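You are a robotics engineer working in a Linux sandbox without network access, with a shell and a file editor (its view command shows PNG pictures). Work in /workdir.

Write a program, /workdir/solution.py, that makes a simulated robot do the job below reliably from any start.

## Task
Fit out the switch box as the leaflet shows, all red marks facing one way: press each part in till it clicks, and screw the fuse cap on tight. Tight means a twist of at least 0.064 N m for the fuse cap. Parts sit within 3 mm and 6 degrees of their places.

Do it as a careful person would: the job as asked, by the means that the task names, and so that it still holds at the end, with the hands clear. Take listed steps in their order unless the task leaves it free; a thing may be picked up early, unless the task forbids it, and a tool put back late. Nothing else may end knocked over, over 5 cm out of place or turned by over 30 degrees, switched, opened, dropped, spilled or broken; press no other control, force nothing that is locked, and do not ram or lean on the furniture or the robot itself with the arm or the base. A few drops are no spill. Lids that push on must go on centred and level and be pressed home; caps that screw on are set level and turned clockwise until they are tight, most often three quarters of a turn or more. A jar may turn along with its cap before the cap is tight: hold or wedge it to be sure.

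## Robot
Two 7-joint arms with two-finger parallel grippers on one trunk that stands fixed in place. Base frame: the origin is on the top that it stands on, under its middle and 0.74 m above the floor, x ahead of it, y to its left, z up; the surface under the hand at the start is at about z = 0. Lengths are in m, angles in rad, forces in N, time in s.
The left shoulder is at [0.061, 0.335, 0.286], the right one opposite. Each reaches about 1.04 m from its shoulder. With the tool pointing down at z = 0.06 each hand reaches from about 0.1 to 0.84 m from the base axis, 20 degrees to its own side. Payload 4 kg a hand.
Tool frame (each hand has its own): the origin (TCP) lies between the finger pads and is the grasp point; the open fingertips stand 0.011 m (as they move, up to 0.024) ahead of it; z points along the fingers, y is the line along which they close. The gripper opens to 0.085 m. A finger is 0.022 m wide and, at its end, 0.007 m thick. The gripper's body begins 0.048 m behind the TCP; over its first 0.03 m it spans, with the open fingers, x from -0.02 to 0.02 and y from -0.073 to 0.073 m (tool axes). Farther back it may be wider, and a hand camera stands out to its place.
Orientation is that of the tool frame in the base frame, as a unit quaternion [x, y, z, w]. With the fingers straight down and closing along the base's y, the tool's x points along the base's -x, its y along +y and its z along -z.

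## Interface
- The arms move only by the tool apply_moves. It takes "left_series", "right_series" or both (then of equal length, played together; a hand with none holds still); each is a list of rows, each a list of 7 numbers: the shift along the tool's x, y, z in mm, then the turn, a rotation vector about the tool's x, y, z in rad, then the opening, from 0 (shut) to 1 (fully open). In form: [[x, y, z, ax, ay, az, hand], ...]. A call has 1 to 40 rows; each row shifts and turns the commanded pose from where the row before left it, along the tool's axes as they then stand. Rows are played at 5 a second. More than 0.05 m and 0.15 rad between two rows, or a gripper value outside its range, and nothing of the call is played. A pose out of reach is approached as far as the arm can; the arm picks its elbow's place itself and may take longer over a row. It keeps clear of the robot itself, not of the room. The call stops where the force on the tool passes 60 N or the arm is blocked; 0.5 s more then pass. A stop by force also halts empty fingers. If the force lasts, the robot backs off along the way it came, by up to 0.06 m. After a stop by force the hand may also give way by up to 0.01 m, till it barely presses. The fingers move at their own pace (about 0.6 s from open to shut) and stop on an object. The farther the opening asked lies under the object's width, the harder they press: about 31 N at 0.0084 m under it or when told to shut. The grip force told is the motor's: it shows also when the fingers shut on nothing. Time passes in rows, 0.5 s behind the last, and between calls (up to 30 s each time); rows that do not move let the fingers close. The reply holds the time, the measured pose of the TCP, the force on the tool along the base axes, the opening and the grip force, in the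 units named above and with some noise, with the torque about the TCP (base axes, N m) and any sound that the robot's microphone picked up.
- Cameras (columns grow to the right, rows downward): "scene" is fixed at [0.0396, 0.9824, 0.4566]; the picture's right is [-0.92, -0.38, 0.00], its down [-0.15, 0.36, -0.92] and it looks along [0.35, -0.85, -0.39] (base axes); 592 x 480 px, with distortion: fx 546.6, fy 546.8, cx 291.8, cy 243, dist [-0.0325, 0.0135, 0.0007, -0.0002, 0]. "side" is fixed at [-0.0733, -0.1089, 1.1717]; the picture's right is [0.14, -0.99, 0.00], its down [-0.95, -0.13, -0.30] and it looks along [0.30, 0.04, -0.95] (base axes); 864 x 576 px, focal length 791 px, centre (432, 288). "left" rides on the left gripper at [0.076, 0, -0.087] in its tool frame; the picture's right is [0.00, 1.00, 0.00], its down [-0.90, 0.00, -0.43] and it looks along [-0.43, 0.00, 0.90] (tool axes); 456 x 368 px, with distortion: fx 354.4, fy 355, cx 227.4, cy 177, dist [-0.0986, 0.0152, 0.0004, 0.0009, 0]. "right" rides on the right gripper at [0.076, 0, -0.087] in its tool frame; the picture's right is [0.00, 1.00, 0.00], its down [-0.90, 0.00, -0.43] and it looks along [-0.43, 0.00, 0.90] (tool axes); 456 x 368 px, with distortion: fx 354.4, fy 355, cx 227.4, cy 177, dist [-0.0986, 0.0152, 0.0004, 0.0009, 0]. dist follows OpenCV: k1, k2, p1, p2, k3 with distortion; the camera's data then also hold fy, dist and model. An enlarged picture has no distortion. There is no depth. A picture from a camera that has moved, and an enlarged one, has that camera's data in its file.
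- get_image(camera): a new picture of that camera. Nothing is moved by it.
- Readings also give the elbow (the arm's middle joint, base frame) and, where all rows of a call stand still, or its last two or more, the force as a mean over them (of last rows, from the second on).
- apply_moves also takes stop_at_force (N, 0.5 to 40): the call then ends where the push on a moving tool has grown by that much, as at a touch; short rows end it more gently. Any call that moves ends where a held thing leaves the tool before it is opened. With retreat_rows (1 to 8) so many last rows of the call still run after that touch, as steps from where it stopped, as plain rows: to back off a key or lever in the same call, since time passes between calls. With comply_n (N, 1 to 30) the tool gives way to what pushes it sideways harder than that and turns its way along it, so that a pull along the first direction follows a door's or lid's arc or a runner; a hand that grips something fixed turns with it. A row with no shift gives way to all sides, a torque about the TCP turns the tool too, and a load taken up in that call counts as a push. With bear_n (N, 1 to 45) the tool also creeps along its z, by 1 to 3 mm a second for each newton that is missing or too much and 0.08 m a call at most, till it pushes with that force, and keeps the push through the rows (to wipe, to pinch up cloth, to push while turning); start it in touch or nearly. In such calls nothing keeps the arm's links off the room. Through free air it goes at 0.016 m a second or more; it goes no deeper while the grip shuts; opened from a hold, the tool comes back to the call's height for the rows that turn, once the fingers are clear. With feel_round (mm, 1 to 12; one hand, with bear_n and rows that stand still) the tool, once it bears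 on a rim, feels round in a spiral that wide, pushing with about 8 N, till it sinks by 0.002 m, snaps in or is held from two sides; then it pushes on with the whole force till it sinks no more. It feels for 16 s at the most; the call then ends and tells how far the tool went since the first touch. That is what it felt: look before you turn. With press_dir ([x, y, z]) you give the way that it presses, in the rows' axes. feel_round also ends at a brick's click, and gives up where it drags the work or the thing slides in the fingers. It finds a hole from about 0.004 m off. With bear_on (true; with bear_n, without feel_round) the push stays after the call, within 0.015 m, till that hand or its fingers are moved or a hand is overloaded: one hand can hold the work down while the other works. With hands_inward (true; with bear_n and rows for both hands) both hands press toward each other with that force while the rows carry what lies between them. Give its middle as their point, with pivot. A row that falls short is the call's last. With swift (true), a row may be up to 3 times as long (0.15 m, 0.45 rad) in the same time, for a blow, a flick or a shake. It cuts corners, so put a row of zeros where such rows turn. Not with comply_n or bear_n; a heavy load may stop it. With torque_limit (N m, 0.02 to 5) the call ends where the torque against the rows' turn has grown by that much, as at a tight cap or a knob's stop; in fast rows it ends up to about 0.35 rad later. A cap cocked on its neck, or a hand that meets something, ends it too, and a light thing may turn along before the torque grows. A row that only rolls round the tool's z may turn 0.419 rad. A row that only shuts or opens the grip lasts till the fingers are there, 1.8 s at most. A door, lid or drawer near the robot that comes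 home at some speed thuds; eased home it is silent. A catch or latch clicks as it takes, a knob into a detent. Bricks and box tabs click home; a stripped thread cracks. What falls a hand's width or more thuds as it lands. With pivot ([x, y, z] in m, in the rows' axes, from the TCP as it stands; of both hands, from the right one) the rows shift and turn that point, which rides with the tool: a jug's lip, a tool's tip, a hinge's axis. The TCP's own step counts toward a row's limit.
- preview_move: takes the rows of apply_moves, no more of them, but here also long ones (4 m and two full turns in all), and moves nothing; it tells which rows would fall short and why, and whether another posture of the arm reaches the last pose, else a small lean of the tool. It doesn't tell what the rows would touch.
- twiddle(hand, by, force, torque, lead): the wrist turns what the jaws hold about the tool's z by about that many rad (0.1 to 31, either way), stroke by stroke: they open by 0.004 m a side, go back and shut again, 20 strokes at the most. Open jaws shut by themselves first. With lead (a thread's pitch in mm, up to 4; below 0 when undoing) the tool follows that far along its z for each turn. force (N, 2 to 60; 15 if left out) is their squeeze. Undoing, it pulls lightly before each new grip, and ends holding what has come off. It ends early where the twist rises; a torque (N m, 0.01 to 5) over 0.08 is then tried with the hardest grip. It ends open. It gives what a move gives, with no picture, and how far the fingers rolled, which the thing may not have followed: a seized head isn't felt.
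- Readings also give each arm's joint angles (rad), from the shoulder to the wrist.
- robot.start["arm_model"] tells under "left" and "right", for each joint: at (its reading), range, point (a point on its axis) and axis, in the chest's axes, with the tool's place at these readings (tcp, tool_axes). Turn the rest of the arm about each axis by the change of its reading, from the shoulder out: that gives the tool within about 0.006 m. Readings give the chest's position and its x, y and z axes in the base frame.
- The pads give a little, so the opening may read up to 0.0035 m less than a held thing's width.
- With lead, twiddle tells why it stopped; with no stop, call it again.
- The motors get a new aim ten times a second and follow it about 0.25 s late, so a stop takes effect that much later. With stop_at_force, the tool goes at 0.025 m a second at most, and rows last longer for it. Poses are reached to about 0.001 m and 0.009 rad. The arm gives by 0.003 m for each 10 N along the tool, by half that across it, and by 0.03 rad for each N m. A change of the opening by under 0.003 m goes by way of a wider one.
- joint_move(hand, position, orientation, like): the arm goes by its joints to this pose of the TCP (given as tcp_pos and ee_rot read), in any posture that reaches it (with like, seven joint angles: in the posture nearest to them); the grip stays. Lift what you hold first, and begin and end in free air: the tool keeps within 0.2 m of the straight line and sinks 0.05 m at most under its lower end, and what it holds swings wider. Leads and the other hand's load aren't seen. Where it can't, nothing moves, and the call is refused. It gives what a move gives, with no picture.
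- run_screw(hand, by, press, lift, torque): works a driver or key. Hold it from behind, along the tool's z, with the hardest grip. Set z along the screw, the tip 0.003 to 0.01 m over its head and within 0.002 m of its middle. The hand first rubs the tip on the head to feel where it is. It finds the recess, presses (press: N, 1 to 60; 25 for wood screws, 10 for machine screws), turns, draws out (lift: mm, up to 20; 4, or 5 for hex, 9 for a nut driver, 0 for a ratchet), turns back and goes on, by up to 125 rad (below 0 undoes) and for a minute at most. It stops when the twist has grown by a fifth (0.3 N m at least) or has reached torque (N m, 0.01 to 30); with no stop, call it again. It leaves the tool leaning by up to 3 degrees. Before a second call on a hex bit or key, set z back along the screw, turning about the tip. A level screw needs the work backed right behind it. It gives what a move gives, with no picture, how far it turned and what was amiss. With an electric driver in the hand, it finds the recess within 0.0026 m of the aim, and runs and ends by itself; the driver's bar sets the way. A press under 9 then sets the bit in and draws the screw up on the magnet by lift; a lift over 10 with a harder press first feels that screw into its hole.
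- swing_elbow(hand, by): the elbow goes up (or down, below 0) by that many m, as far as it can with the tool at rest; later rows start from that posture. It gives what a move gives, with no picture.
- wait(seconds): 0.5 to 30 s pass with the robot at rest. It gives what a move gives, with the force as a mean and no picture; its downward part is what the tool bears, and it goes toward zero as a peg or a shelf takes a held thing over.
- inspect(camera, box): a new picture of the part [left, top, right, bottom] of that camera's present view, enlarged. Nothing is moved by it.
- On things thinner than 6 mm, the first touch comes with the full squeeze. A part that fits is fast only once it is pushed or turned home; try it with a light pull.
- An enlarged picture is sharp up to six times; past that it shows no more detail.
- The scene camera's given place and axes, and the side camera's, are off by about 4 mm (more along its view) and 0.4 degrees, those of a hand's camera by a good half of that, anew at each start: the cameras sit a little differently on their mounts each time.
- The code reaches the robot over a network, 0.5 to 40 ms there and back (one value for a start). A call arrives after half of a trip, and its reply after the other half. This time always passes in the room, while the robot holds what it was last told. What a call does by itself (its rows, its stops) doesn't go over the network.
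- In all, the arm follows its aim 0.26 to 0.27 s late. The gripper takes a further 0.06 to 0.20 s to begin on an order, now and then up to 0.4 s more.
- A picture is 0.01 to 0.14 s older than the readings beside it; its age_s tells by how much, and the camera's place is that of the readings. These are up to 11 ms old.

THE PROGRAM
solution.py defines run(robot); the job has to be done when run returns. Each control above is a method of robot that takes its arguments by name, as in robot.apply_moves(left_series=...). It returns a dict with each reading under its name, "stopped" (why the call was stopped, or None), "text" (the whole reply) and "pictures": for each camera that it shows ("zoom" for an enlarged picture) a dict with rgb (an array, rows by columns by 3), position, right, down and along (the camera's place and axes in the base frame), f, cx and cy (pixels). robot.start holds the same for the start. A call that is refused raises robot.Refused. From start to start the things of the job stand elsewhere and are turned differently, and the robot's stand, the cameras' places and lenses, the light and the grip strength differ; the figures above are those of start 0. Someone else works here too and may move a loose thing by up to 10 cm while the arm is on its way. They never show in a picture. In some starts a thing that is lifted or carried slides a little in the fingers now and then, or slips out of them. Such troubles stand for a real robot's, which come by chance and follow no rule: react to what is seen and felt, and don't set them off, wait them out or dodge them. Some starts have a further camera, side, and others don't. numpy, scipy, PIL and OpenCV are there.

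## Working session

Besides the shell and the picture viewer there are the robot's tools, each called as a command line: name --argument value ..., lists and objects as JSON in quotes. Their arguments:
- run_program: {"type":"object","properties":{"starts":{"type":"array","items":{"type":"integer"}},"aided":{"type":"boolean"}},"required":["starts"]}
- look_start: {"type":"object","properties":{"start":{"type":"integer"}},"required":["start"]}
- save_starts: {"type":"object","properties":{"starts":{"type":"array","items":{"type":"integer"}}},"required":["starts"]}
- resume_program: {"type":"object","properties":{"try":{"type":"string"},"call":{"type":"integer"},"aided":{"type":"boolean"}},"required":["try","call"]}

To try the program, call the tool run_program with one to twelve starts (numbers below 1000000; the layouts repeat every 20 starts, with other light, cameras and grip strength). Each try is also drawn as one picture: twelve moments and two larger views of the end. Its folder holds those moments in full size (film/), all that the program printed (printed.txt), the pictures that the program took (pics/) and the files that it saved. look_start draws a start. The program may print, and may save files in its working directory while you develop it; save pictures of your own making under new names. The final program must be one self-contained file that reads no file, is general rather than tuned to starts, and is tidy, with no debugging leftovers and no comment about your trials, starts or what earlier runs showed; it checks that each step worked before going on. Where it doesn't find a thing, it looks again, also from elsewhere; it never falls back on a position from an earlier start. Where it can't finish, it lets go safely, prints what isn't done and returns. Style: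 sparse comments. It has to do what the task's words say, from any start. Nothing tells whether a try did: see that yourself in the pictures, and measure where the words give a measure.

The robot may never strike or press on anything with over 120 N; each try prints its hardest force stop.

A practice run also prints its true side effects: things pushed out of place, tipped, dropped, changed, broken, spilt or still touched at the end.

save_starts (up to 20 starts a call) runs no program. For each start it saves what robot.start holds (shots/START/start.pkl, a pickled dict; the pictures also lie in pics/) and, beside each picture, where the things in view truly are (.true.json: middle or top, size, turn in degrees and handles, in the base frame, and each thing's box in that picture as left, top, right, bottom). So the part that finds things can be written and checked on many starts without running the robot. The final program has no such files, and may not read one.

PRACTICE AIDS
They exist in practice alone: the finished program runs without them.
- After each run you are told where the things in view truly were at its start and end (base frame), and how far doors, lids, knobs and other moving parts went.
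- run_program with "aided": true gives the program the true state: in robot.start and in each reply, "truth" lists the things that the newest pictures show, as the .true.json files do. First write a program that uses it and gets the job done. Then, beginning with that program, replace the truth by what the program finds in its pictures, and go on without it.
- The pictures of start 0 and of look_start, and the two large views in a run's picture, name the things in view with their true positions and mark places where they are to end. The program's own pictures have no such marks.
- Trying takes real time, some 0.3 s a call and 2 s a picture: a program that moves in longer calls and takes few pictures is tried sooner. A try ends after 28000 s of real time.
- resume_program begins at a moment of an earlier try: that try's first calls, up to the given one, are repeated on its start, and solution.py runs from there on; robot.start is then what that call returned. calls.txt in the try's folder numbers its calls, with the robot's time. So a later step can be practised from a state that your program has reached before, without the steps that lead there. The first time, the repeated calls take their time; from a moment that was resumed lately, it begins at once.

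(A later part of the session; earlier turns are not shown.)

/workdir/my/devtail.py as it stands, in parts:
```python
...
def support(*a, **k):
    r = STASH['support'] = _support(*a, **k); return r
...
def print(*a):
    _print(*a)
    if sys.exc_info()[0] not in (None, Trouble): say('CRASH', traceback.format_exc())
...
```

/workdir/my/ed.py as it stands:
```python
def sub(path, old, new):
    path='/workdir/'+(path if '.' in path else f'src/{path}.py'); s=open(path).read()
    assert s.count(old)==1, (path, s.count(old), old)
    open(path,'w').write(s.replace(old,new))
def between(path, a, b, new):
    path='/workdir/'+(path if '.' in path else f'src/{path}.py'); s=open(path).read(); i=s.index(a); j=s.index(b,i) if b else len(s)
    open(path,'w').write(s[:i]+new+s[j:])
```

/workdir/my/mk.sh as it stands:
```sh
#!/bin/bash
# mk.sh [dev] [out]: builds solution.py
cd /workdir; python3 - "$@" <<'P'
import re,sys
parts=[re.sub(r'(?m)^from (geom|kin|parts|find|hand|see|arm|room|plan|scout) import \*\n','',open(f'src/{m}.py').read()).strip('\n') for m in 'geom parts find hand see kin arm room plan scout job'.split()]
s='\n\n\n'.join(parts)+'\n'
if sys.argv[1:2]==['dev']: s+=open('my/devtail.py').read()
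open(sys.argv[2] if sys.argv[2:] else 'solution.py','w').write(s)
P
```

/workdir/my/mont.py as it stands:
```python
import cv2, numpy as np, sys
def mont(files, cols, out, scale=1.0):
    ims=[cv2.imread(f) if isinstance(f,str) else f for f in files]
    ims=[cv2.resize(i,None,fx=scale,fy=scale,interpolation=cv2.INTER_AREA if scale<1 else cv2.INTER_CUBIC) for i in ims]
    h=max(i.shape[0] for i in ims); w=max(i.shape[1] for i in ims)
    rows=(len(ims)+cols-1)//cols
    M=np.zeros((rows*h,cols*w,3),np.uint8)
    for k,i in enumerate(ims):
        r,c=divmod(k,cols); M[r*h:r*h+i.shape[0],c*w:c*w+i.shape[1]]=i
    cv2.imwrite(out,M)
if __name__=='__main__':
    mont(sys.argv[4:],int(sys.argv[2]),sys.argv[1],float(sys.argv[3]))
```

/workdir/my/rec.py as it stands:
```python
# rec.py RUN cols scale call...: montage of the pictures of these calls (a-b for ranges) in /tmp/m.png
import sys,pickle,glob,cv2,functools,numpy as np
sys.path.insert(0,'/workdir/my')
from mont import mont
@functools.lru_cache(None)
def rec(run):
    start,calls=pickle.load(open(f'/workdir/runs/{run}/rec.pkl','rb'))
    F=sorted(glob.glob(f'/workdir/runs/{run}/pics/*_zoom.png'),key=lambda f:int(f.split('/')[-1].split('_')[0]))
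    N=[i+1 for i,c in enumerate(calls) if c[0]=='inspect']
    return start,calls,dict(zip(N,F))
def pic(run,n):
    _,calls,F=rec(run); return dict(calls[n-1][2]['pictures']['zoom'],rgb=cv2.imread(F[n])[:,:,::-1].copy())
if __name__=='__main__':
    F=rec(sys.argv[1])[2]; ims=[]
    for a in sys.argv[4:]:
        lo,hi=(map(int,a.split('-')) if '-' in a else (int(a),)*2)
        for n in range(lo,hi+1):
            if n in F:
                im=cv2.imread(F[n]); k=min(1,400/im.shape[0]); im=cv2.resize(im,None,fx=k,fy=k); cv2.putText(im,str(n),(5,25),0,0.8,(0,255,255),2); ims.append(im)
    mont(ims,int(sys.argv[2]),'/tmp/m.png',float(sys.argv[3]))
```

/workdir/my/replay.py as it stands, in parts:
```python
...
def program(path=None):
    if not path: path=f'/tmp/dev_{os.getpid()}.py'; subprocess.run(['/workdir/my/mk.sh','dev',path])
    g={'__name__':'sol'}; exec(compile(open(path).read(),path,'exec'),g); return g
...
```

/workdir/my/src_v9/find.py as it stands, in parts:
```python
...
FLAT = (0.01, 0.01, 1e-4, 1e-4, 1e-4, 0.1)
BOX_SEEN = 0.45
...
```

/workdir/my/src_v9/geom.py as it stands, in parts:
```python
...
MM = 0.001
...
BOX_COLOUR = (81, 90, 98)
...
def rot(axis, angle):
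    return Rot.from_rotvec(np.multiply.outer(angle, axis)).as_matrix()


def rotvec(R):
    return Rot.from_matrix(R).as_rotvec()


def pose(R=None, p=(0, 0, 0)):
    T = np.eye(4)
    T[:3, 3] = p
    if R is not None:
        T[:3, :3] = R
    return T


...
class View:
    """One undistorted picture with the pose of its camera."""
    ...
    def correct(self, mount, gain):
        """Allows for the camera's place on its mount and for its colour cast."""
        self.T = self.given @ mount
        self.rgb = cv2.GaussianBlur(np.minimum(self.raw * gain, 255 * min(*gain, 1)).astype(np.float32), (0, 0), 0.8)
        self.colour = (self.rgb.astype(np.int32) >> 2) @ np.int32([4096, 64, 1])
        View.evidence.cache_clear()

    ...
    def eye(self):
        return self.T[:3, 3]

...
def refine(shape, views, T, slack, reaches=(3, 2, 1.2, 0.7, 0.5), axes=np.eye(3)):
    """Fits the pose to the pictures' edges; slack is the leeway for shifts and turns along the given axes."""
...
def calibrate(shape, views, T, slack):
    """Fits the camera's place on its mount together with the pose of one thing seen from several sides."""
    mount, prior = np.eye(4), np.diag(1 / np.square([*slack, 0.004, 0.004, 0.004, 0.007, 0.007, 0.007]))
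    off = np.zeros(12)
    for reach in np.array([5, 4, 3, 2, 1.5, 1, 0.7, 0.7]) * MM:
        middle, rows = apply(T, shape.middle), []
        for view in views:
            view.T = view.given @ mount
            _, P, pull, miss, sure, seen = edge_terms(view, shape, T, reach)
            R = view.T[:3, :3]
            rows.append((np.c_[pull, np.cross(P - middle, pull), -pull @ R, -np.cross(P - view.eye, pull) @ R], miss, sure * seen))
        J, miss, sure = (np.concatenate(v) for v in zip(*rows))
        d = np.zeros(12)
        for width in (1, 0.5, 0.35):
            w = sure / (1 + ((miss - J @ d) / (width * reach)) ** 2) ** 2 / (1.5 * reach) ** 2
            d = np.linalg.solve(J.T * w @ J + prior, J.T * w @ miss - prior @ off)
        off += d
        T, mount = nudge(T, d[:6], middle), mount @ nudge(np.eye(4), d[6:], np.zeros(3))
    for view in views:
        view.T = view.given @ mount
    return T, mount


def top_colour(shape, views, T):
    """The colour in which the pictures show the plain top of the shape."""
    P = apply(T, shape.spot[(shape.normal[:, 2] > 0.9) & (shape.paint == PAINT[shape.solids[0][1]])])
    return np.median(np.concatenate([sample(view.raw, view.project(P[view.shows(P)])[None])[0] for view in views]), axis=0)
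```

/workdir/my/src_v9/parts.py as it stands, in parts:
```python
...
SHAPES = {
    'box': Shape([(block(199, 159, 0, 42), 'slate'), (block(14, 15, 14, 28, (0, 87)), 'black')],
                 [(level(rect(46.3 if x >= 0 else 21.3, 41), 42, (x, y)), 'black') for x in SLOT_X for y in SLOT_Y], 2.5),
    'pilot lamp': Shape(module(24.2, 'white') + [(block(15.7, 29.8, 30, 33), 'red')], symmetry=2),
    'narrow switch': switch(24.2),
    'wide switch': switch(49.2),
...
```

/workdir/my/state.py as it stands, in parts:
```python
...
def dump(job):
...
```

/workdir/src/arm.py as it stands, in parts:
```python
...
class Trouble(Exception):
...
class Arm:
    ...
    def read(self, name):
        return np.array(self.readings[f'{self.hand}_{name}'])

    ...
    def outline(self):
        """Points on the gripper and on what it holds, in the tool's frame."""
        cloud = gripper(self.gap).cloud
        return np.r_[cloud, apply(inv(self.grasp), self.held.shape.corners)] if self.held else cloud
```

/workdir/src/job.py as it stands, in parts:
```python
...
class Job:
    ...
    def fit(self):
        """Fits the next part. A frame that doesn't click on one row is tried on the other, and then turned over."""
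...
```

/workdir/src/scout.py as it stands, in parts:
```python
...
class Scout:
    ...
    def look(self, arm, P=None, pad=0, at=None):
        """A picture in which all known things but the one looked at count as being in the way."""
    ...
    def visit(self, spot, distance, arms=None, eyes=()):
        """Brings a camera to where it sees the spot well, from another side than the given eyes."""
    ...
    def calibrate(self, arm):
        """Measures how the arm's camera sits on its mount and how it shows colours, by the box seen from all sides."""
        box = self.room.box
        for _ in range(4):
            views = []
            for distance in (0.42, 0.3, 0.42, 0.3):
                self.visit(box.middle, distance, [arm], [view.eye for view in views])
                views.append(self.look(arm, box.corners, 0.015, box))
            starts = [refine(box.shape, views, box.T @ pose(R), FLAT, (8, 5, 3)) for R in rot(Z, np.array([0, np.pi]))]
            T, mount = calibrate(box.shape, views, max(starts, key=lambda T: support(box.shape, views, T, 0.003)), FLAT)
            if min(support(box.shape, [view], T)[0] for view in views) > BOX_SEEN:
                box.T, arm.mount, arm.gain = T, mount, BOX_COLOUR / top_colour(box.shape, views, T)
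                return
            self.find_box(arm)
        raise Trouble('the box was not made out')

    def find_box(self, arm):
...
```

```bash
cd /workdir/my; export OMP_NUM_THREADS=1 OPENBLAS_NUM_THREADS=1; cat ed.py; python3 - <<'E'
from ed import *
sub('geom','np.array([5, 4, 3, 2, 1.5, 1, 0.7, 0.7]) * MM','np.array([14, 12, 10, 8, 6, 5, 4, 3, 2, 1.5, 1, 0.7, 0.7]) * MM')
sub('geom','''    """Fits the camera's place on its mount together with the pose of one thing seen from several sides."""''','''    """Fits the camera's place on its mount together with the pose of one thing seen from several sides; gives the worst support too."""''')
sub('geom','''        view.T = view.given @ mount
    return T, mount
''','''        view.T = view.given @ mount
    return min(support(shape, [view], T)[0] for view in views), T, mount
''')
sub('scout','''            starts = [refine(box.shape, views, box.T @ pose(R), FLAT, (8, 5, 3)) for R in rot(Z, np.array([0, np.pi]))]
            T, mount = calibrate(box.shape, views, max(starts, key=lambda T: support(box.shape, views, T, 0.003)), FLAT)
            if min(support(box.shape, [view], T)[0] for view in views) > BOX_SEEN:
                box.T, arm.mount, arm.gain = T, mount, BOX_COLOUR / top_colour(box.shape, views, T)
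''','''            fits = [calibrate(box.shape, views, box.T @ pose(R), FLAT) for R in rot(Z, np.array([0, np.pi]))]
            worst, T, mount = max(fits, key=lambda fit: fit[0])
            if worst > 0.6:
                for view in views:
                    view.correct(mount, arm.gain)
                box.T, arm.mount, arm.gain = T, mount, BOX_COLOUR / top_colour(box.shape, views, T)
''')
E
cat > t83.py <<'E'
from replay import *
import rec as RC, re, time
g=program(); globals().update({k:v for k,v in g.items() if k[0]!='_' and k!='print'})
np.set_printoptions(precision=2,suppress=True,linewidth=200)
box=SHAPES['box']; rng=np.random.default_rng(int(sys.argv[1]))
for d in sorted(glob.glob('/workdir/runs/03[56]_start*'))[int(sys.argv[1])::2]:
    run=d.split('/')[-1]
    if not os.path.exists(d+'/rec.pkl'): continue
    for l in open(d+'/log.txt'):
        m=re.match(r' *(\d+) .* calib (\w+) .* box \[(.*?)\] yaw (\S+)',l)
        if not m: continue
        n=int(m[1]); F=RC.rec(run)[2]; calls=[k for k in F if k<=n][-4:]
        T0=pose(rot(Z,np.radians(float(m[4]))),np.array(m[3].split(),float)*MM*[1,1,0])
        out=[]
        for k in range(3):
            views=[View(RC.pic(run,c)) for c in calls]
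            E=pose(rot(rng.normal(0,0.005,3),1.0),rng.normal(0,0.003,3)) if k else np.eye(4)
            for v in views: v.given=v.given@E; v.T=v.given
            T1=T0@pose(rot(Z,rng.normal(0,0.02)+np.pi*(k==2)),np.r_[rng.normal(0,0.005,2),0])
            t=time.time(); fits=[calibrate(box,views,T1@pose(R),FLAT) for R in rot(Z,np.array([0,np.pi]))]
            fits.sort(key=lambda f:-f[0]); w,T,mo=fits[0]
            out.append(f'{w:.2f}/{fits[1][0]:.2f} d{np.linalg.norm((T-T0)[:2,3])*1000:.1f} {np.degrees(np.linalg.norm(rotvec(T[:3,:3]@T0[:3,:3].T))):.1f}')
        print(run,m[2],' | '.join(out),f'{time.time()-t:.1f}s',flush=True)
    RC.rec.cache_clear()
E
(python3 t83.py 0 > /tmp/a0 &  python3 t83.py 1 > /tmp/a1; wait); cat /tmp/a0 /tmp/a1
```

```text
def sub(path, old, new):
    path='/workdir/'+(path if '.' in path else f'src/{path}.py'); s=open(path).read()
    assert s.count(old)==1, (path, s.count(old), old)
    open(path,'w').write(s.replace(old,new))
def between(path, a, b, new):
    path='/workdir/'+(path if '.' in path else f'src/{path}.py'); s=open(path).read(); i=s.index(a); j=s.index(b,i) if b else len(s)
    open(path,'w').write(s[:i]+new+s[j:])
035_start1020 right 0.69/0.58 d0.0 0.0 | 0.69/0.59 d0.0 0.0 | 0.67/0.57 d0.0 0.1 0.5s
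035_start1020 left 0.81/0.81 d0.0 0.0 | 0.81/0.80 d0.1 179.9 | 0.81/0.80 d0.0 0.0 0.3s
035_start1025 right 0.81/0.75 d0.0 0.1 | 0.80/0.74 d0.0 0.2 | 0.81/0.75 d0.0 0.0 0.4s
035_start1025 left 0.86/0.77 d0.0 0.0 | 0.86/0.77 d0.1 0.1 | 0.86/0.77 d0.1 0.1 0.4s
035_start1028 right 0.78/0.71 d0.1 0.0 | 0.77/0.71 d0.0 0.1 | 0.78/0.72 d0.1 0.2 0.6s
035_start1028 left 0.84/0.78 d0.0 0.0 | 0.85/0.78 d0.1 0.1 | 0.84/0.78 d0.0 0.0 0.5s
035_start1030 right 0.75/0.71 d0.1 0.0 | 0.75/0.71 d0.0 0.0 | 0.76/0.72 d0.0 0.0 0.4s
035_start1030 left 0.84/0.81 d0.0 0.0 | 0.85/0.81 d0.0 0.1 | 0.84/0.81 d0.0 0.0 0.4s
035_start1032 right 0.87/0.80 d0.1 0.0 | 0.87/0.80 d0.0 0.1 | 0.87/0.80 d0.0 0.1 0.5s
035_start1032 left 0.85/0.79 d0.0 0.0 | 0.85/0.79 d0.0 0.0 | 0.84/0.79 d0.0 0.1 0.4s
036_start102 right 0.80/0.74 d0.0 0.0 | 0.81/0.74 d0.0 0.1 | 0.80/0.73 d0.0 0.0 0.4s
036_start102 left 0.84/0.82 d0.1 0.1 | 0.85/0.82 d0.0 0.2 | 0.84/0.82 d0.1 0.1 0.4s
036_start104 right 0.79/0.75 d0.1 0.0 | 0.79/0.75 d0.0 0.0 | 0.79/0.75 d0.1 0.1 0.4s
036_start104 left 0.84/0.82 d0.0 0.0 | 0.85/0.82 d0.1 0.1 | 0.85/0.82 d0.1 0.1 0.4s
036_start106 right 0.79/0.76 d0.1 0.1 | 0.79/0.75 d0.1 0.2 | 0.79/0.76 d0.1 0.1 0.5s
036_start106 left 0.84/0.78 d0.0 0.0 | 0.84/0.78 d0.0 0.1 | 0.84/0.78 d0.0 0.0 0.3s
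036_start108 right 0.50/0.46 d0.0 0.0 | 0.56/0.53 d0.3 179.7 | 0.49/0.42 d0.0 0.2 0.4s
036_start108 left 0.80/0.74 d0.0 0.0 | 0.80/0.74 d0.0 0.1 | 0.80/0.74 d0.0 0.1 0.5s
035_start1021 right 0.83/0.77 d0.0 0.0 | 0.84/0.78 d0.0 0.1 | 0.83/0.78 d0.0 0.0 0.5s
035_start1021 left 0.84/0.75 d0.1 0.0 | 0.86/0.75 d0.1 0.1 | 0.84/0.75 d0.1 0.1 0.4s
035_start1024 right 0.79/0.70 d0.1 0.0 | 0.78/0.70 d0.1 0.1 | 0.79/0.70 d0.1 0.0 0.4s
035_start1024 left 0.85/0.81 d0.0 0.0 | 0.84/0.78 d0.0 0.2 | 0.84/0.78 d0.0 0.2 0.5s
035_start1026 right 0.81/0.77 d0.0 0.1 | 0.82/0.76 d0.0 0.0 | 0.83/0.79 d0.0 0.2 0.5s
035_start1026 left 0.77/0.73 d0.0 0.0 | 0.77/0.72 d0.0 0.1 | 0.78/0.73 d0.0 0.1 0.5s
035_start1029 right 0.84/0.76 d0.0 0.0 | 0.85/0.76 d0.0 0.1 | 0.84/0.76 d0.0 0.2 0.6s
035_start1029 left 0.81/0.79 d0.1 0.0 | 0.81/0.78 d0.1 0.2 | 0.81/0.79 d0.1 0.1 0.5s
035_start1031 right 0.82/0.75 d0.1 0.0 | 0.82/0.75 d0.1 0.0 | 0.81/0.75 d0.1 0.1 0.5s
035_start1031 left 0.82/0.75 d0.0 0.0 | 0.81/0.75 d0.0 0.0 | 0.81/0.75 d0.0 0.1 0.6s
035_start1034 right 0.80/0.72 d0.0 0.0 | 0.80/0.72 d0.0 0.1 | 0.80/0.72 d0.0 0.1 0.5s
035_start1034 left 0.85/0.77 d0.0 0.0 | 0.85/0.78 d0.0 0.2 | 0.85/0.77 d0.0 0.1 0.5s
036_start101 right 0.83/0.76 d0.0 0.0 | 0.83/0.76 d0.0 0.0 | 0.83/0.76 d0.0 0.0 0.6s
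036_start101 left 0.85/0.78 d0.0 0.0 | 0.83/0.77 d0.1 0.3 | 0.85/0.77 d0.0 0.2 0.5s
036_start103 right 0.84/0.76 d0.0 0.0 | 0.83/0.76 d0.0 0.0 | 0.83/0.76 d0.0 0.0 0.5s
036_start103 left 0.79/0.71 d0.0 0.0 | 0.79/0.72 d0.0 0.0 | 0.79/0.71 d0.1 0.1 0.4s
036_start105 right 0.84/0.78 d0.0 0.0 | 0.84/0.78 d0.0 0.0 | 0.84/0.78 d0.0 0.0 0.5s
036_start105 left 0.90/0.82 d0.0 0.0 | 0.90/0.82 d0.1 0.2 | 0.91/0.82 d0.1 0.4 0.5s
036_start107 right 0.83/0.74 d0.0 0.0 | 0.84/0.74 d0.0 0.1 | 0.83/0.74 d0.0 0.0 0.7s
036_start107 left 0.82/0.75 d0.0 0.0 | 0.82/0.75 d0.0 0.2 | 0.82/0.75 d0.0 0.0 0.5s
036_start109 right 0.83/0.74 d0.0 0.0 | 0.83/0.74 d0.0 0.1 | 0.84/0.74 d0.0 0.1 0.4s
036_start109 left 0.83/0.79 d0.1 0.0 | 0.82/0.79 d0.1 0.0 | 0.82/0.78 d0.1 0.0 0.4s
```

```bash
cd /workdir/my; export OMP_NUM_THREADS=1 OPENBLAS_NUM_THREADS=1; cat > t84.py <<'E'
from replay import *
import rec as RC
from mont import mont
g=program(); globals().update({k:v for k,v in g.items() if k[0]!='_' and k!='print'})
np.set_printoptions(precision=2,suppress=True,linewidth=200)
box=SHAPES['box']; ims=[]
for run,calls,yaw,p in (('036_start108',(25,27,29,31),-86.5,(0.3175,-0.078,0)),):
    views=[View(RC.pic(run,n)) for n in calls]
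    w,T,m=calibrate(box,views,pose(rot(Z,np.radians(yaw)),p),FLAT)
    print(T[:3,3]*1000,round(np.degrees(np.arctan2(T[1,0],T[0,0])),1),np.array([support(box,[v],T)[0] for v in views]),m[:3,3]*1000,np.degrees(rotvec(m[:3,:3])))
    for v in views:
        im=v.raw[:,:,::-1].copy()
        for uv in v.outline(box,T)[2]: cv2.circle(im,tuple(int(x) for x in uv),1,(0,255,0),-1)
        ims.append(im)
mont(ims,2,'/tmp/m.png',1)
E
python3 t84.py; grep -i "box" ../runs/036_start108/log.txt | head -8 | cut -c1-200; ls ../runs/036_start108
```

```text
[318.26 -78.38  -0.  ] -85.9 [0.81 0.5  0.87 0.83] [-1.64  2.89 -1.39] [ 0.3   0.36 -0.88]
  31   72.7 calib right [-1.6  2.5 -0.8] [ 0.3  0.4 -0.9] box [318.3 -78.4  -0.7] yaw -85.9 tilt 0.0 sup 0.83 gain 1.157 1.047 0.97
  40  107.2 calib left [ 1.5 -0.1 -2.6] [-0.  -0.1  0.3] box [317.2 -77.9  -0.7] yaw -87.2 tilt 0.0 sup 0.90 gain 1.052 0.957 0.907
  40  107.2 table [ -52. -696.  740.  568.] | leaflet [539.4 -68.1   0. ] yaw -89.3 tilt 0.0 | box [317.2 -77.9  -0.7] yaw -87.2 tilt 0.0 | tray [370.6 238.2  -0. ] yaw 90.0 tilt 0.0 | tray [ 372.4 -3
  94  199.8 box [-0.1 -0.5  0. ] [-0.  0. -0.] sup 0.91 1374
  96  201.2 box [-0.2  0.2  0. ] [ 0. -0. -0.] sup 0.70 1037
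 118  233.1 box [-0.4 -0.3  0. ] [ 0.  -0.   0.1] sup 0.92 1507
 120  234.5 box [-0.3  0.2  0.1] [-0.   0.  -0.1] sup 0.81 957
 141  263.6 box [-0.2  0.2  0. ] [-0.   0.  -0.1] sup 0.88 1329
calls.txt
film
film.png
log.txt
pics
printed.txt
rec.pkl
solution.py
```

View /tmp/m.png

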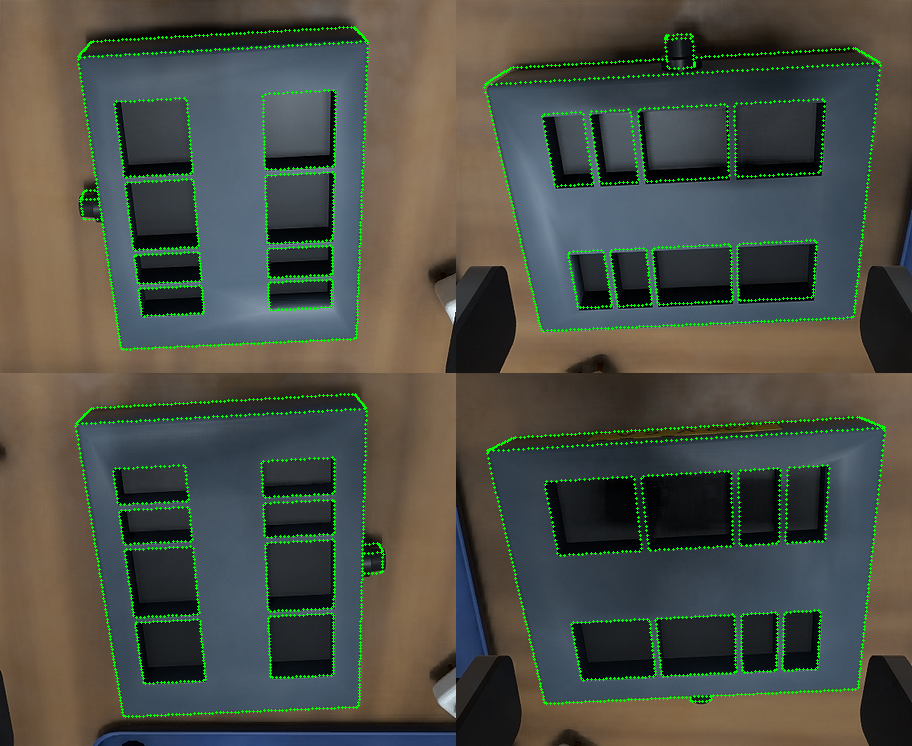

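```bash
cd /workdir/my; export OMP_NUM_THREADS=1 OPENBLAS_NUM_THREADS=1; python3 - <<'E'
from ed import *
sub('geom','''seen from several sides; gives the worst support too."""''','''seen from several sides."""''')
sub('geom','''    return min(support(shape, [view], T)[0] for view in views), T, mount
''','''    return T, mount
''')
between('scout','        for _ in range(4):\n            views = []','            self.find_box(arm)\n        raise Trouble(\'the box was not made out','''        for least in (0.6, 0.55, 0.5, BOX_SEEN):
            views = []
            for distance in (0.42, 0.3, 0.42, 0.3):
                self.visit(box.middle, distance, [arm], [view.eye for view in views])
                views.append(self.look(arm, box.corners, 0.015, box))
            T, mount = calibrate(box.shape, views, box.T, FLAT)
            T = max(T, T @ pose(rot(Z, np.pi)), key=lambda T: support(box.shape, views, T, MM))
            if min(support(box.shape, [view], T)[0] for view in views) > least:
                box.T, arm.mount, arm.gain = T, mount, BOX_COLOUR / top_colour(box.shape, views, T)
                return
''')
s=open('t83.py').read()
i=s.index('            t=time.time()'); j=s.index('        print(run,m[2]')
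s=s[:i]+'''            t=time.time(); T,mo=calibrate(box,views,T1,FLAT)
            fits=sorted(((support(box,views,U,MM)[0],U) for U in (T,T@pose(rot(Z,np.pi)))),key=lambda f:-f[0]); w,T=fits[0]
            out.append((w-fits[1][0],min(support(box,[v],T)[0] for v in views),np.linalg.norm((T-T0)[:2,3])*1000,np.degrees(np.linalg.norm(rotvec(T[:3,:3]@T0[:3,:3].T)))))
        out=np.array(out); print(run,m[2],out[:,:2].min(0),out[:,2:].max(0),flush=True)
    RC.rec.cache_clear()
'''
open('t83.py','w').write(s)
E
(python3 t83.py 0 > /tmp/a0 &  python3 t83.py 1 > /tmp/a1; wait); cat /tmp/a0 /tmp/a1 | sort -k3 | (head -8; echo; tail -2); cat /tmp/a0 /tmp/a1 | awk '{print $NF}' | sort | tail -3
```

```text
035_start1024 left [0.06 0.84] [0.04 0.25]
036_start104 left [0.06 0.84] [0.09 0.13]
035_start1030 right [0.07 0.75] [0.07 0.04]
035_start1024 right [0.07 0.78] [0.08 0.09]
036_start103 left [0.07 0.79] [0.05 0.11]
036_start106 right [0.07 0.79] [0.07 0.17]
036_start104 right [0.07 0.79] [0.08 0.2 ]
036_start102 right [0.07 0.8 ] [0.03 0.06]

]
]
]
```

```bash
cd /workdir/my; export OMP_NUM_THREADS=1 OPENBLAS_NUM_THREADS=1; sed -n 1,200p devtail.py | cut -c1-220; for r in 101 102 103 104 105 106 107 108 109; do echo $r; grep -n -i "knob" ../runs/036_start$r/log.txt | tail -7 | cut -c1-150; done | head -40
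```

```text
# ---- development harness ----
import sys, os, pickle, time, traceback, resource
np.set_printoptions(precision=1, suppress=True, linewidth=200)
LOG = []
class Recorder:
    def __init__(s, robot): s.robot, s.start, s.Refused, s.calls, s.t, s.n = robot, robot.start, robot.Refused, [], 0, 0; s.truth = []
    def __getattr__(s, name):
        def call(**k):
            s.n += 1
            if s.t > STASH.get('progress', 0) + LIMIT: raise TimeUp
            try: r = getattr(s.robot, name)(**k)
            except s.robot.Refused as e:
                s.calls.append((name, k, str(e))); say('REFUSED', name, str(e)[:200]); raise
            keep = dict(r)
            if 'pictures' in r: keep['pictures'] = {c: dict(p, rgb=int(p['rgb'].sum())) for c, p in r['pictures'].items()}
            s.calls.append((name, k, keep)); s.t = r.get('t', s.t); s.truth = r.get('truth', []) if name == 'inspect' else s.truth
            if name != 'inspect':
                extra = [l for l in r['text'].split('\n') if not l.startswith(('left_', 'right_', 'chest', 't:', 'stops so far')) and 'joints allow' not in l and not l.startswith('truth')]
                h = k.get('hand') or ('left' if 'left_series' in k else 'right')
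                opts = {a: b for a, b in k.items() if a in ('stop_at_force', 'bear_n', 'feel_round', 'torque_limit')}
                if extra or opts or name == 'twiddle': say('  ', name[:5], h[0], opts or '', np.array(r[h + '_tcp_pos']) * 1000, 'F', r[h + '_contact_force'], 'gap', r[h + '_finger_gap'], ' / '.join(extra)[:330])
            return r
        return call
def say(*a):
    LOG.append(f'{REC.n:4d} {REC.t:6.1f} ' + ' '.join(map(str, a)))
    if ECHO: print(LOG[-1])
def ps(T): return f"{T[:3, 3] * 1000} yaw {np.degrees(np.arctan2(T[1, 0], T[0, 0])):.1f} tilt {np.degrees(np.arccos(min(1, T[2, 2]))):.1f}"
def ts(t): return t and f"{t.kind} mid {t.middle * 1000} yaw {np.degrees(np.arctan2(t.T[1, 0], t.T[0, 0])):.1f} tilt {np.degrees(np.arccos(min(1, t.T[2, 2]))):.1f} fit {t.fit:.2f} v{len(t.views)}"
def delta(A, B): D = inv(A) @ B; return f"{D[:3, 3] * 1000} {np.degrees(rotvec(D[:3, :3]))}"
def wrap(cls, name, before=None, after=None):
    f = getattr(cls, name)
    def g(*a, **k):
        b = before(*a, **k) if before else None
        r = f(*a, **k)
        if after: after(r, b, *a, **k)
        return r
    setattr(cls, name, g)
ECHO, STASH = False, {}
KIND = {'cartridge fuse': 'fuse', 'switch box': 'box', 'trim frame': 'frame', 'regulator knob': 'knob', 'three-pin adaptor': 'adaptor', 'plug-in night lamp': 'night lamp'}
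def true_off(t):
    L = [x for x in REC.truth if KIND.get(x['name'], x['name'].replace(' module', '')) == t.kind]
    if not L: return '-'
    x = min(L, key=lambda x: np.linalg.norm(x['centre'] - t.middle))
    return f"{(x['centre'] - t.middle) @ t.T[:3, :3] * 1000} t{x.get('tilt')}"
_support, _judged = support, judged
def support(*a, **k):
    r = STASH['support'] = _support(*a, **k); return r
def judged(*a, **k):
    r = _judged(*a, **k); STASH.setdefault('judged', []).append(r); STASH['judged'] = STASH['judged'][-10:]; return r
wrap(Scout, 'survey', after=lambda r, b, s: say('table', s.room.table.ravel() * 1000, *[f'| {t.kind} {ps(t.T)}' for t in s.room.of('leaflet', 'tray', 'rack', 'box')]))
wrap(Scout, 'calibrate', after=lambda r, b, s, arm: say('calib', arm.hand, delta(np.eye(4), arm.mount), 'box', ps(s.room.box.T), 'sup %.2f' % STASH['support'][0], 'gain', *arm.gain.round(3)))
wrap(Scout, 'find_box', after=lambda r, b, s, arm: say('FOUND BOX', ps(s.room.box.T), 'sup %.2f' % STASH['support'][0]))
wrap(Scout, 'make_out', after=lambda r, b, s, *a, **k: say('see', ts(r), r and r.sure and 'SURE' or ''))
wrap(Scout, 'visit', after=lambda r, b, s, spot, d, *a, **k: say('visit', r.hand, spot * 1000, d))
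wrap(Scout, 'examine', after=lambda r, b, s, arm, part: say('examined', part.kind, '->', delta(part.T, r.T) if r else 'GONE'))
wrap(Scout, 'doubt', after=lambda r, b, s, spot=None: spot is not None and say('DOUBT', spot * 1000))
wrap(Scout, 'seek', after=lambda r, b, s, c=None: (not c or s.missing()) and say('seek', s.missing(), len(s.room.of(*PARTS)), 'parts'))
wrap(Scout, 'track_box', lambda s, *a: s.room.box.T, lambda r, b, s, *a: say('box', delta(b, s.room.box.T), 'sup %.2f %.0f' % STASH['support']))
wrap(Planner, 'transfer', after=lambda r, b, s, part, g, c, fitting: say('plan', 'direct' if fitting else 'STAGE', r and f"{r[0].hand} cost {r[3]:.1f} lean {np.degrees(np.arccos(np.clip(-r[1][2, 2], -1, 1))):.0f} goal {r
wrap(Job, 'fit', lambda s: say('==', s.todo[0].kind), lambda r, b, s: r and say('done', s.fitted[-1].kind, s.fitted[-1].seat, 'clicks', s.room.readings['clicks']))
wrap(Job, 'pick', after=lambda r, b, s, arm, part, G: say('pick', r, 'gap %.1f' % (arm.gap * 1000)))
wrap(Job, 'put_down', lambda s, arm, goal: say('PUT', arm.held.kind, ps(goal)))
wrap(Job, 'push_in', lambda s, arm, goal, e: say('over', delta(goal, arm.held.T), 'true', true_off(arm.held)), lambda r, b, s, arm, goal, e: say('in', *map(bool, r), delta(goal, arm.held.T)))
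wrap(Job, 'seated', after=lambda r, b, s, arm, step, c=0: say('seated', r, delta(s.place(step), STASH['judged'][-1].T), 'fit %.2f' % STASH['judged'][-1].fit))
wrap(Job, 'press', lambda s, step: say('PRESS', step.kind))
wrap(Job, 'tighten', lambda s, step: say('TIGHTEN'), lambda r, b, s, step: say('tight', s.turned))
import re
START = int((re.findall(r'start(\d+)', os.environ.get('DEV_RUN', os.getcwd())) or [0])[-1])
DICE, DROPPED = np.random.default_rng(START), set()
ODDS = lambda n: (0.3 if n > 7 else 0.4 if n > 5 else 0.75) * (1000 <= START < 2000)
def test_drop(r, b, job, arm, part, G):
    """Practice only: lets the part go on the way, to exercise the recovery."""
    n = len(job.todo)
    if not r or n in DROPPED: return
    DROPPED.add(n)
    if DICE.random() > ODDS(n): return
    a, tilt = DICE.choice([0, DICE.uniform(), DICE.uniform(), 1]), DICE.normal(0, 0.2, 3) * (X + Y) * (DICE.random() < 0.6)
    T = pose(Rot.from_rotvec(tilt).as_matrix() @ arm.aim[:3, :3], arm.aim[:3, 3] + a * (job.place(job.todo[0])[:3, 3] - arm.held.middle) * (X + Y))
    with contextlib.suppress(Trouble): job.room.move(arm, aloft(T, arm.outline()))
    if not arm.holding: raise Trouble('slip')
    say('DROP', part.kind, arm.held.middle * 1000)
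    arm.robot.apply_moves(**{arm.hand + '_series': [[0, 0, 0, 0, 0, 0, min((arm.gap + 0.012) / WIDEST, 1)]] * 2})
    arm.robot.apply_moves(**{arm.hand + '_series': [[0, 0, 0, 0, 0, 0, min((arm.gap + 0.03) / WIDEST, 1)]]})
    arm.rows([STILL])
wrap(Job, 'pick', after=test_drop)
_print = print
def print(*a):
    _print(*a)
    if sys.exc_info()[0] not in (None, Trouble): say('CRASH', traceback.format_exc())
class TimeUp(BaseException): pass
LIMIT = 550
wrap(Job, 'fit', after=lambda r, b, s: r and STASH.update(progress=REC.t))
def restore(st, robot):
    job = Job(robot); room = job.room
    room.readings.update(st['readings']); room.table = st['table']; room.things = []
    for kind, T, fit, sure in st['things']:
        room.things.append(Thing(kind, T, fit)); room.things[-1].sure = sure
    room.box, room.active = room.of('box')[0], room.arms[st['active']]
    for arm, a in zip(room.arms, st['arms']): arm.mount, arm.gain, arm.home, arm.aim, arm.opening = a
    job.scout.wanted, job.scout.box_used = dict(st['wanted']), True
    for step in st['fitted']: add_fitted(job, Step(*step))
    return job
def add_fitted(job, step):
    job.todo.remove(step); job.fitted.append(step); box, shape = job.room.box, SHAPES[step.kind]
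    solids, marks = ([(points + step.seat, paint) for points, paint in pieces] for pieces in (shape.solids, shape.marks))
    box.shape = Shape(box.shape.solids + solids, box.shape.marks + marks, 2)
def resumed(robot):
    global DICE, ODDS
    import glob
    st = next(st for st in (pickle.load(open(f, 'rb')) for f in glob.glob('/workdir/my/states/*.pkl')) if abs(st['t'] - robot.start['t']) < 0.06)
    seed = int(open('/workdir/my/seed').read()) + 1; open('/workdir/my/seed', 'w').write(str(seed)) if type(robot.robot).__name__ != 'Replay' else 0
    seed = robot.start.setdefault('seed', seed); now = robot.start
    DICE, ODDS = np.random.default_rng(seed), eval(now.setdefault('odds', open('/workdir/my/odds').read()))
    robot.start = st['start']; job = restore(st, robot); robot.start = now; robot.t = STASH['progress'] = st['t']
    say('resumed', st['run'], 'seed', seed)
    job.scout.survey = lambda: None
    try: job.work()
    except Trouble as e: print('Stopped', e)
    job.finish(); print('todo', [s.kind for s in job.todo], 'tight', job.tight, 'seed', seed)
_init = Trouble.__init__
def _trouble(s, *a): _init(s, *a); say('TROUBLE', *a)
Trouble.__init__ = _trouble
_run = run
def run(robot):
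    global REC
    REC, t0 = Recorder(robot), time.process_time()
    REC.start = dict(REC.start)
    try: (resumed if robot.start['t'] > 1 else _run)(REC)
    except (Exception, TimeUp): say('CRASH', traceback.format_exc()); _print(LOG[-1])
    say('end cpu %.0f rss %d %s' % (time.process_time() - t0, resource.getrusage(0).ru_maxrss / 1000, os.getcwd())); print(LOG[-1])
    if type(robot).__name__ != 'Replay':
        open('log.txt', 'w').write('\n'.join(LOG) + '\n'); pickle.dump((dict(REC.start), REC.calls), open('rec.pkl', 'wb'))
101
23:  52  133.8 see knob mid [ 487.1 -220.8   20.1] yaw -73.6 tilt 80.6 fit 0.40 v1 
51:  84  183.8 see knob mid [ 374.7 -424.5    8.3] yaw -172.4 tilt 0.0 fit 0.92 v1 SURE
243: 349  563.6 == knob
245: 353  569.9 see knob mid [ 374.9 -424.2    8.3] yaw -172.3 tilt 0.0 fit 0.92 v1 SURE
246: 353  569.9 examined knob -> [-0.2 -0.3  0. ] [-0.   0.   0.1]
259: 373  593.9 done knob (50, 42, 54) clicks 10
260: 373  593.9 PRESS knob
102
246: 340  686.5 see knob mid [ 222.3 -468.8    5.8] yaw -17.0 tilt 102.7 fit 0.30 v1 
250: 344  693.8 see knob mid [ 308.5 -482.8   16.9] yaw 30.4 tilt 54.8 fit 0.24 v1 
603: 816 1549.5 == knob
605: 821 1558.6 see knob mid [ 518.5 -427.     8.2] yaw 84.0 tilt 0.0 fit 0.91 v1 SURE
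606: 821 1558.6 examined knob -> [ 0.4 -0.5  0. ] [-0.  -0.  -0.2]
621: 844 1589.5 done knob (50, 42, 54) clicks 10
622: 844 1589.5 PRESS knob
103
369: 493  840.8 examined knob -> [-0.2 -0.3 -0. ] [ 0.  -0.  -0.1]
372: 501  851.0 TROUBLE the knob did not come up in the grip
373: 501  851.0 == knob
375: 506  855.8 see knob mid [ 662.3 -356.1    8.3] yaw 52.6 tilt 0.0 fit 0.92 v1 SURE
377: 509  859.6 see knob mid [ 662.8 -356.9    8.3] yaw 52.6 tilt 0.0 fit 0.94 v1 SURE
378: 509  859.6 examined knob -> [-0.3 -0.9 -0. ] [-0.  -0.   0.1]
390: 530  890.2 done knob (50, 42, 54) clicks 11
104
297: 442  785.4 examined knob -> [-0.1  0.5  0. ] [-0.  -0.  -0.2]
311: 457  801.8 see knob mid [ 218.4 -414.3   19.5] yaw 175.2 tilt 102.5 fit 0.47 v1 
323: 466  809.8 see knob mid [ 297.7 -440.7   19.8] yaw -177.2 tilt 83.2 fit 0.30 v1 
437: 620 1068.9 == knob
439: 624 1077.8 see knob mid [ 418.1 -358.9   12.3] yaw 71.0 tilt 0.0 fit 0.92 v1 SURE
440: 624 1077.8 examined knob -> [-0.4  0.3 -0. ] [0.  0.  0.1]
452: 644 1102.9 done knob (50, 42, 54) clicks 11
105
17:  47  111.8 see knob mid [ 246.1 -416.1   19.9] yaw 46.6 tilt 110.7 fit 0.22 v1 
61:  92  191.2 see knob mid [ 357.9 -506.6    8.3] yaw -1.3 tilt 0.0 fit 0.92 v1 SURE
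252: 355  590.5 == knob
254: 360  604.5 see knob mid [ 358.2 -507.2    8.3] yaw -0.8 tilt 0.0 fit 0.92 v1 SURE
255: 360  604.5 examined knob -> [ 0.3 -0.6  0. ] [ 0.  -0.   0.5]
270: 383  639.8 done knob (50, 42, 54) clicks 10
271: 383  639.8 PRESS knob
```

```bash
cd /workdir/my; export OMP_NUM_THREADS=1 OPENBLAS_NUM_THREADS=1; cat /tmp/a0 /tmp/a1 | tr -d '[]' | awk '{if($6>m)m=$6; if($5>d)d=$5}END{print "max deg",m,"max mm",d}'; cat > t85.py <<'E'
import re,glob,os,pickle,cv2,numpy as np
import rec as RC
from mont import mont
ims=[];L=[]
for d in sorted(glob.glob('/workdir/runs/03[2-6]_start*')):
    run=d.split('/')[-1]
    if not os.path.exists(d+'/rec.pkl') or not os.path.exists(d+'/log.txt'): continue
    lines=open(d+'/log.txt').read().split('\n')
    k=[i for i,l in enumerate(lines) if 'done knob' in l]
    if not k: continue
    k=k[0]; n2=int(lines[k][:4]); j=max(i for i in range(k) if 'pick True' in lines[i]); n0=int(lines[j][:4])
    F=RC.rec(run)[2]; n1=min(n for n in F if n>n0)
    L.append((run,n1,n2)); print(run,n1,n2,lines[k-1][12:])
    for n in (n1,n2):
        im=cv2.resize(cv2.imread(F[n]),(160,160)); cv2.putText(im,run[9:],(2,14),0,0.5,(0,255,255),1); ims.append(im)
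    RC.rec.cache_clear()
mont(ims,8,'/tmp/m.png',1); pickle.dump(L,open('/tmp/knobs.pkl','wb'))
E
python3 t85.py
```

```text
max deg 0.35 max mm 0.32
033_start1007 282 293 seated True [-0.2  0.2 -0.1] [ 0.   0.1 -0.3] fit 0.92
034_start1016 192 203 seated True [ 0.4 -0.1  0.2] [-0.  -0.1  0.1] fit 0.91
035_start1021 716 727 seated True [-0.1 -0.   0.6] [ 0.   0.  -0.1] fit 0.93
035_start1024 541 552 seated True [0.2 0.3 0.2] [0.  0.  0.1] fit 0.95
035_start1025 621 632 seated True [0.1 0.2 0. ] [ 0.   0.  -0.2] fit 0.96
035_start1026 567 578 seated True [ 0.3 -0.2  0.3] [-0.  -0.   0.1] fit 0.94
035_start1030 562 573 seated True [0.3 0.1 0.8] [-0.   0.  -0.1] fit 0.92
035_start1032 712 723 seated True [-0.1  0.2  0.1] [ 0.  -0.   0.1] fit 0.97
036_start101 362 373 seated True [-0.1  0.1  0.7] [ 0.  0. -0.] fit 0.95
036_start102 830 844 seated True [0.1 0.3 0.6] [ 0.   0.1 -0.2] fit 0.91
036_start103 519 530 seated True [-0.  -0.1  0.2] [ 0.   0.  -0.1] fit 0.94
036_start104 633 644 seated True [ 0.1 -0.1  0.6] [-0.   0.  -0.1] fit 0.96
036_start105 369 383 seated True [ 1.3 -0.2  0.7] [-0.   0.  -0.2] fit 0.95
036_start106 357 371 seated True [ 0.2 -0.4  0.4] [ 0.   0.  -0.1] fit 0.94
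036_start107 415 426 seated True [0.4 0.3 0.5] [-0.  0. -0.] fit 0.60
036_start108 355 366 seated True [-0.1  0.  -0.2] [ 0.  -0.   0.1] fit 0.88
036_start109 369 381 seated True [ 0.2 -0.2  0.7] [ 0.   0.  -0.2] fit 0.93
```

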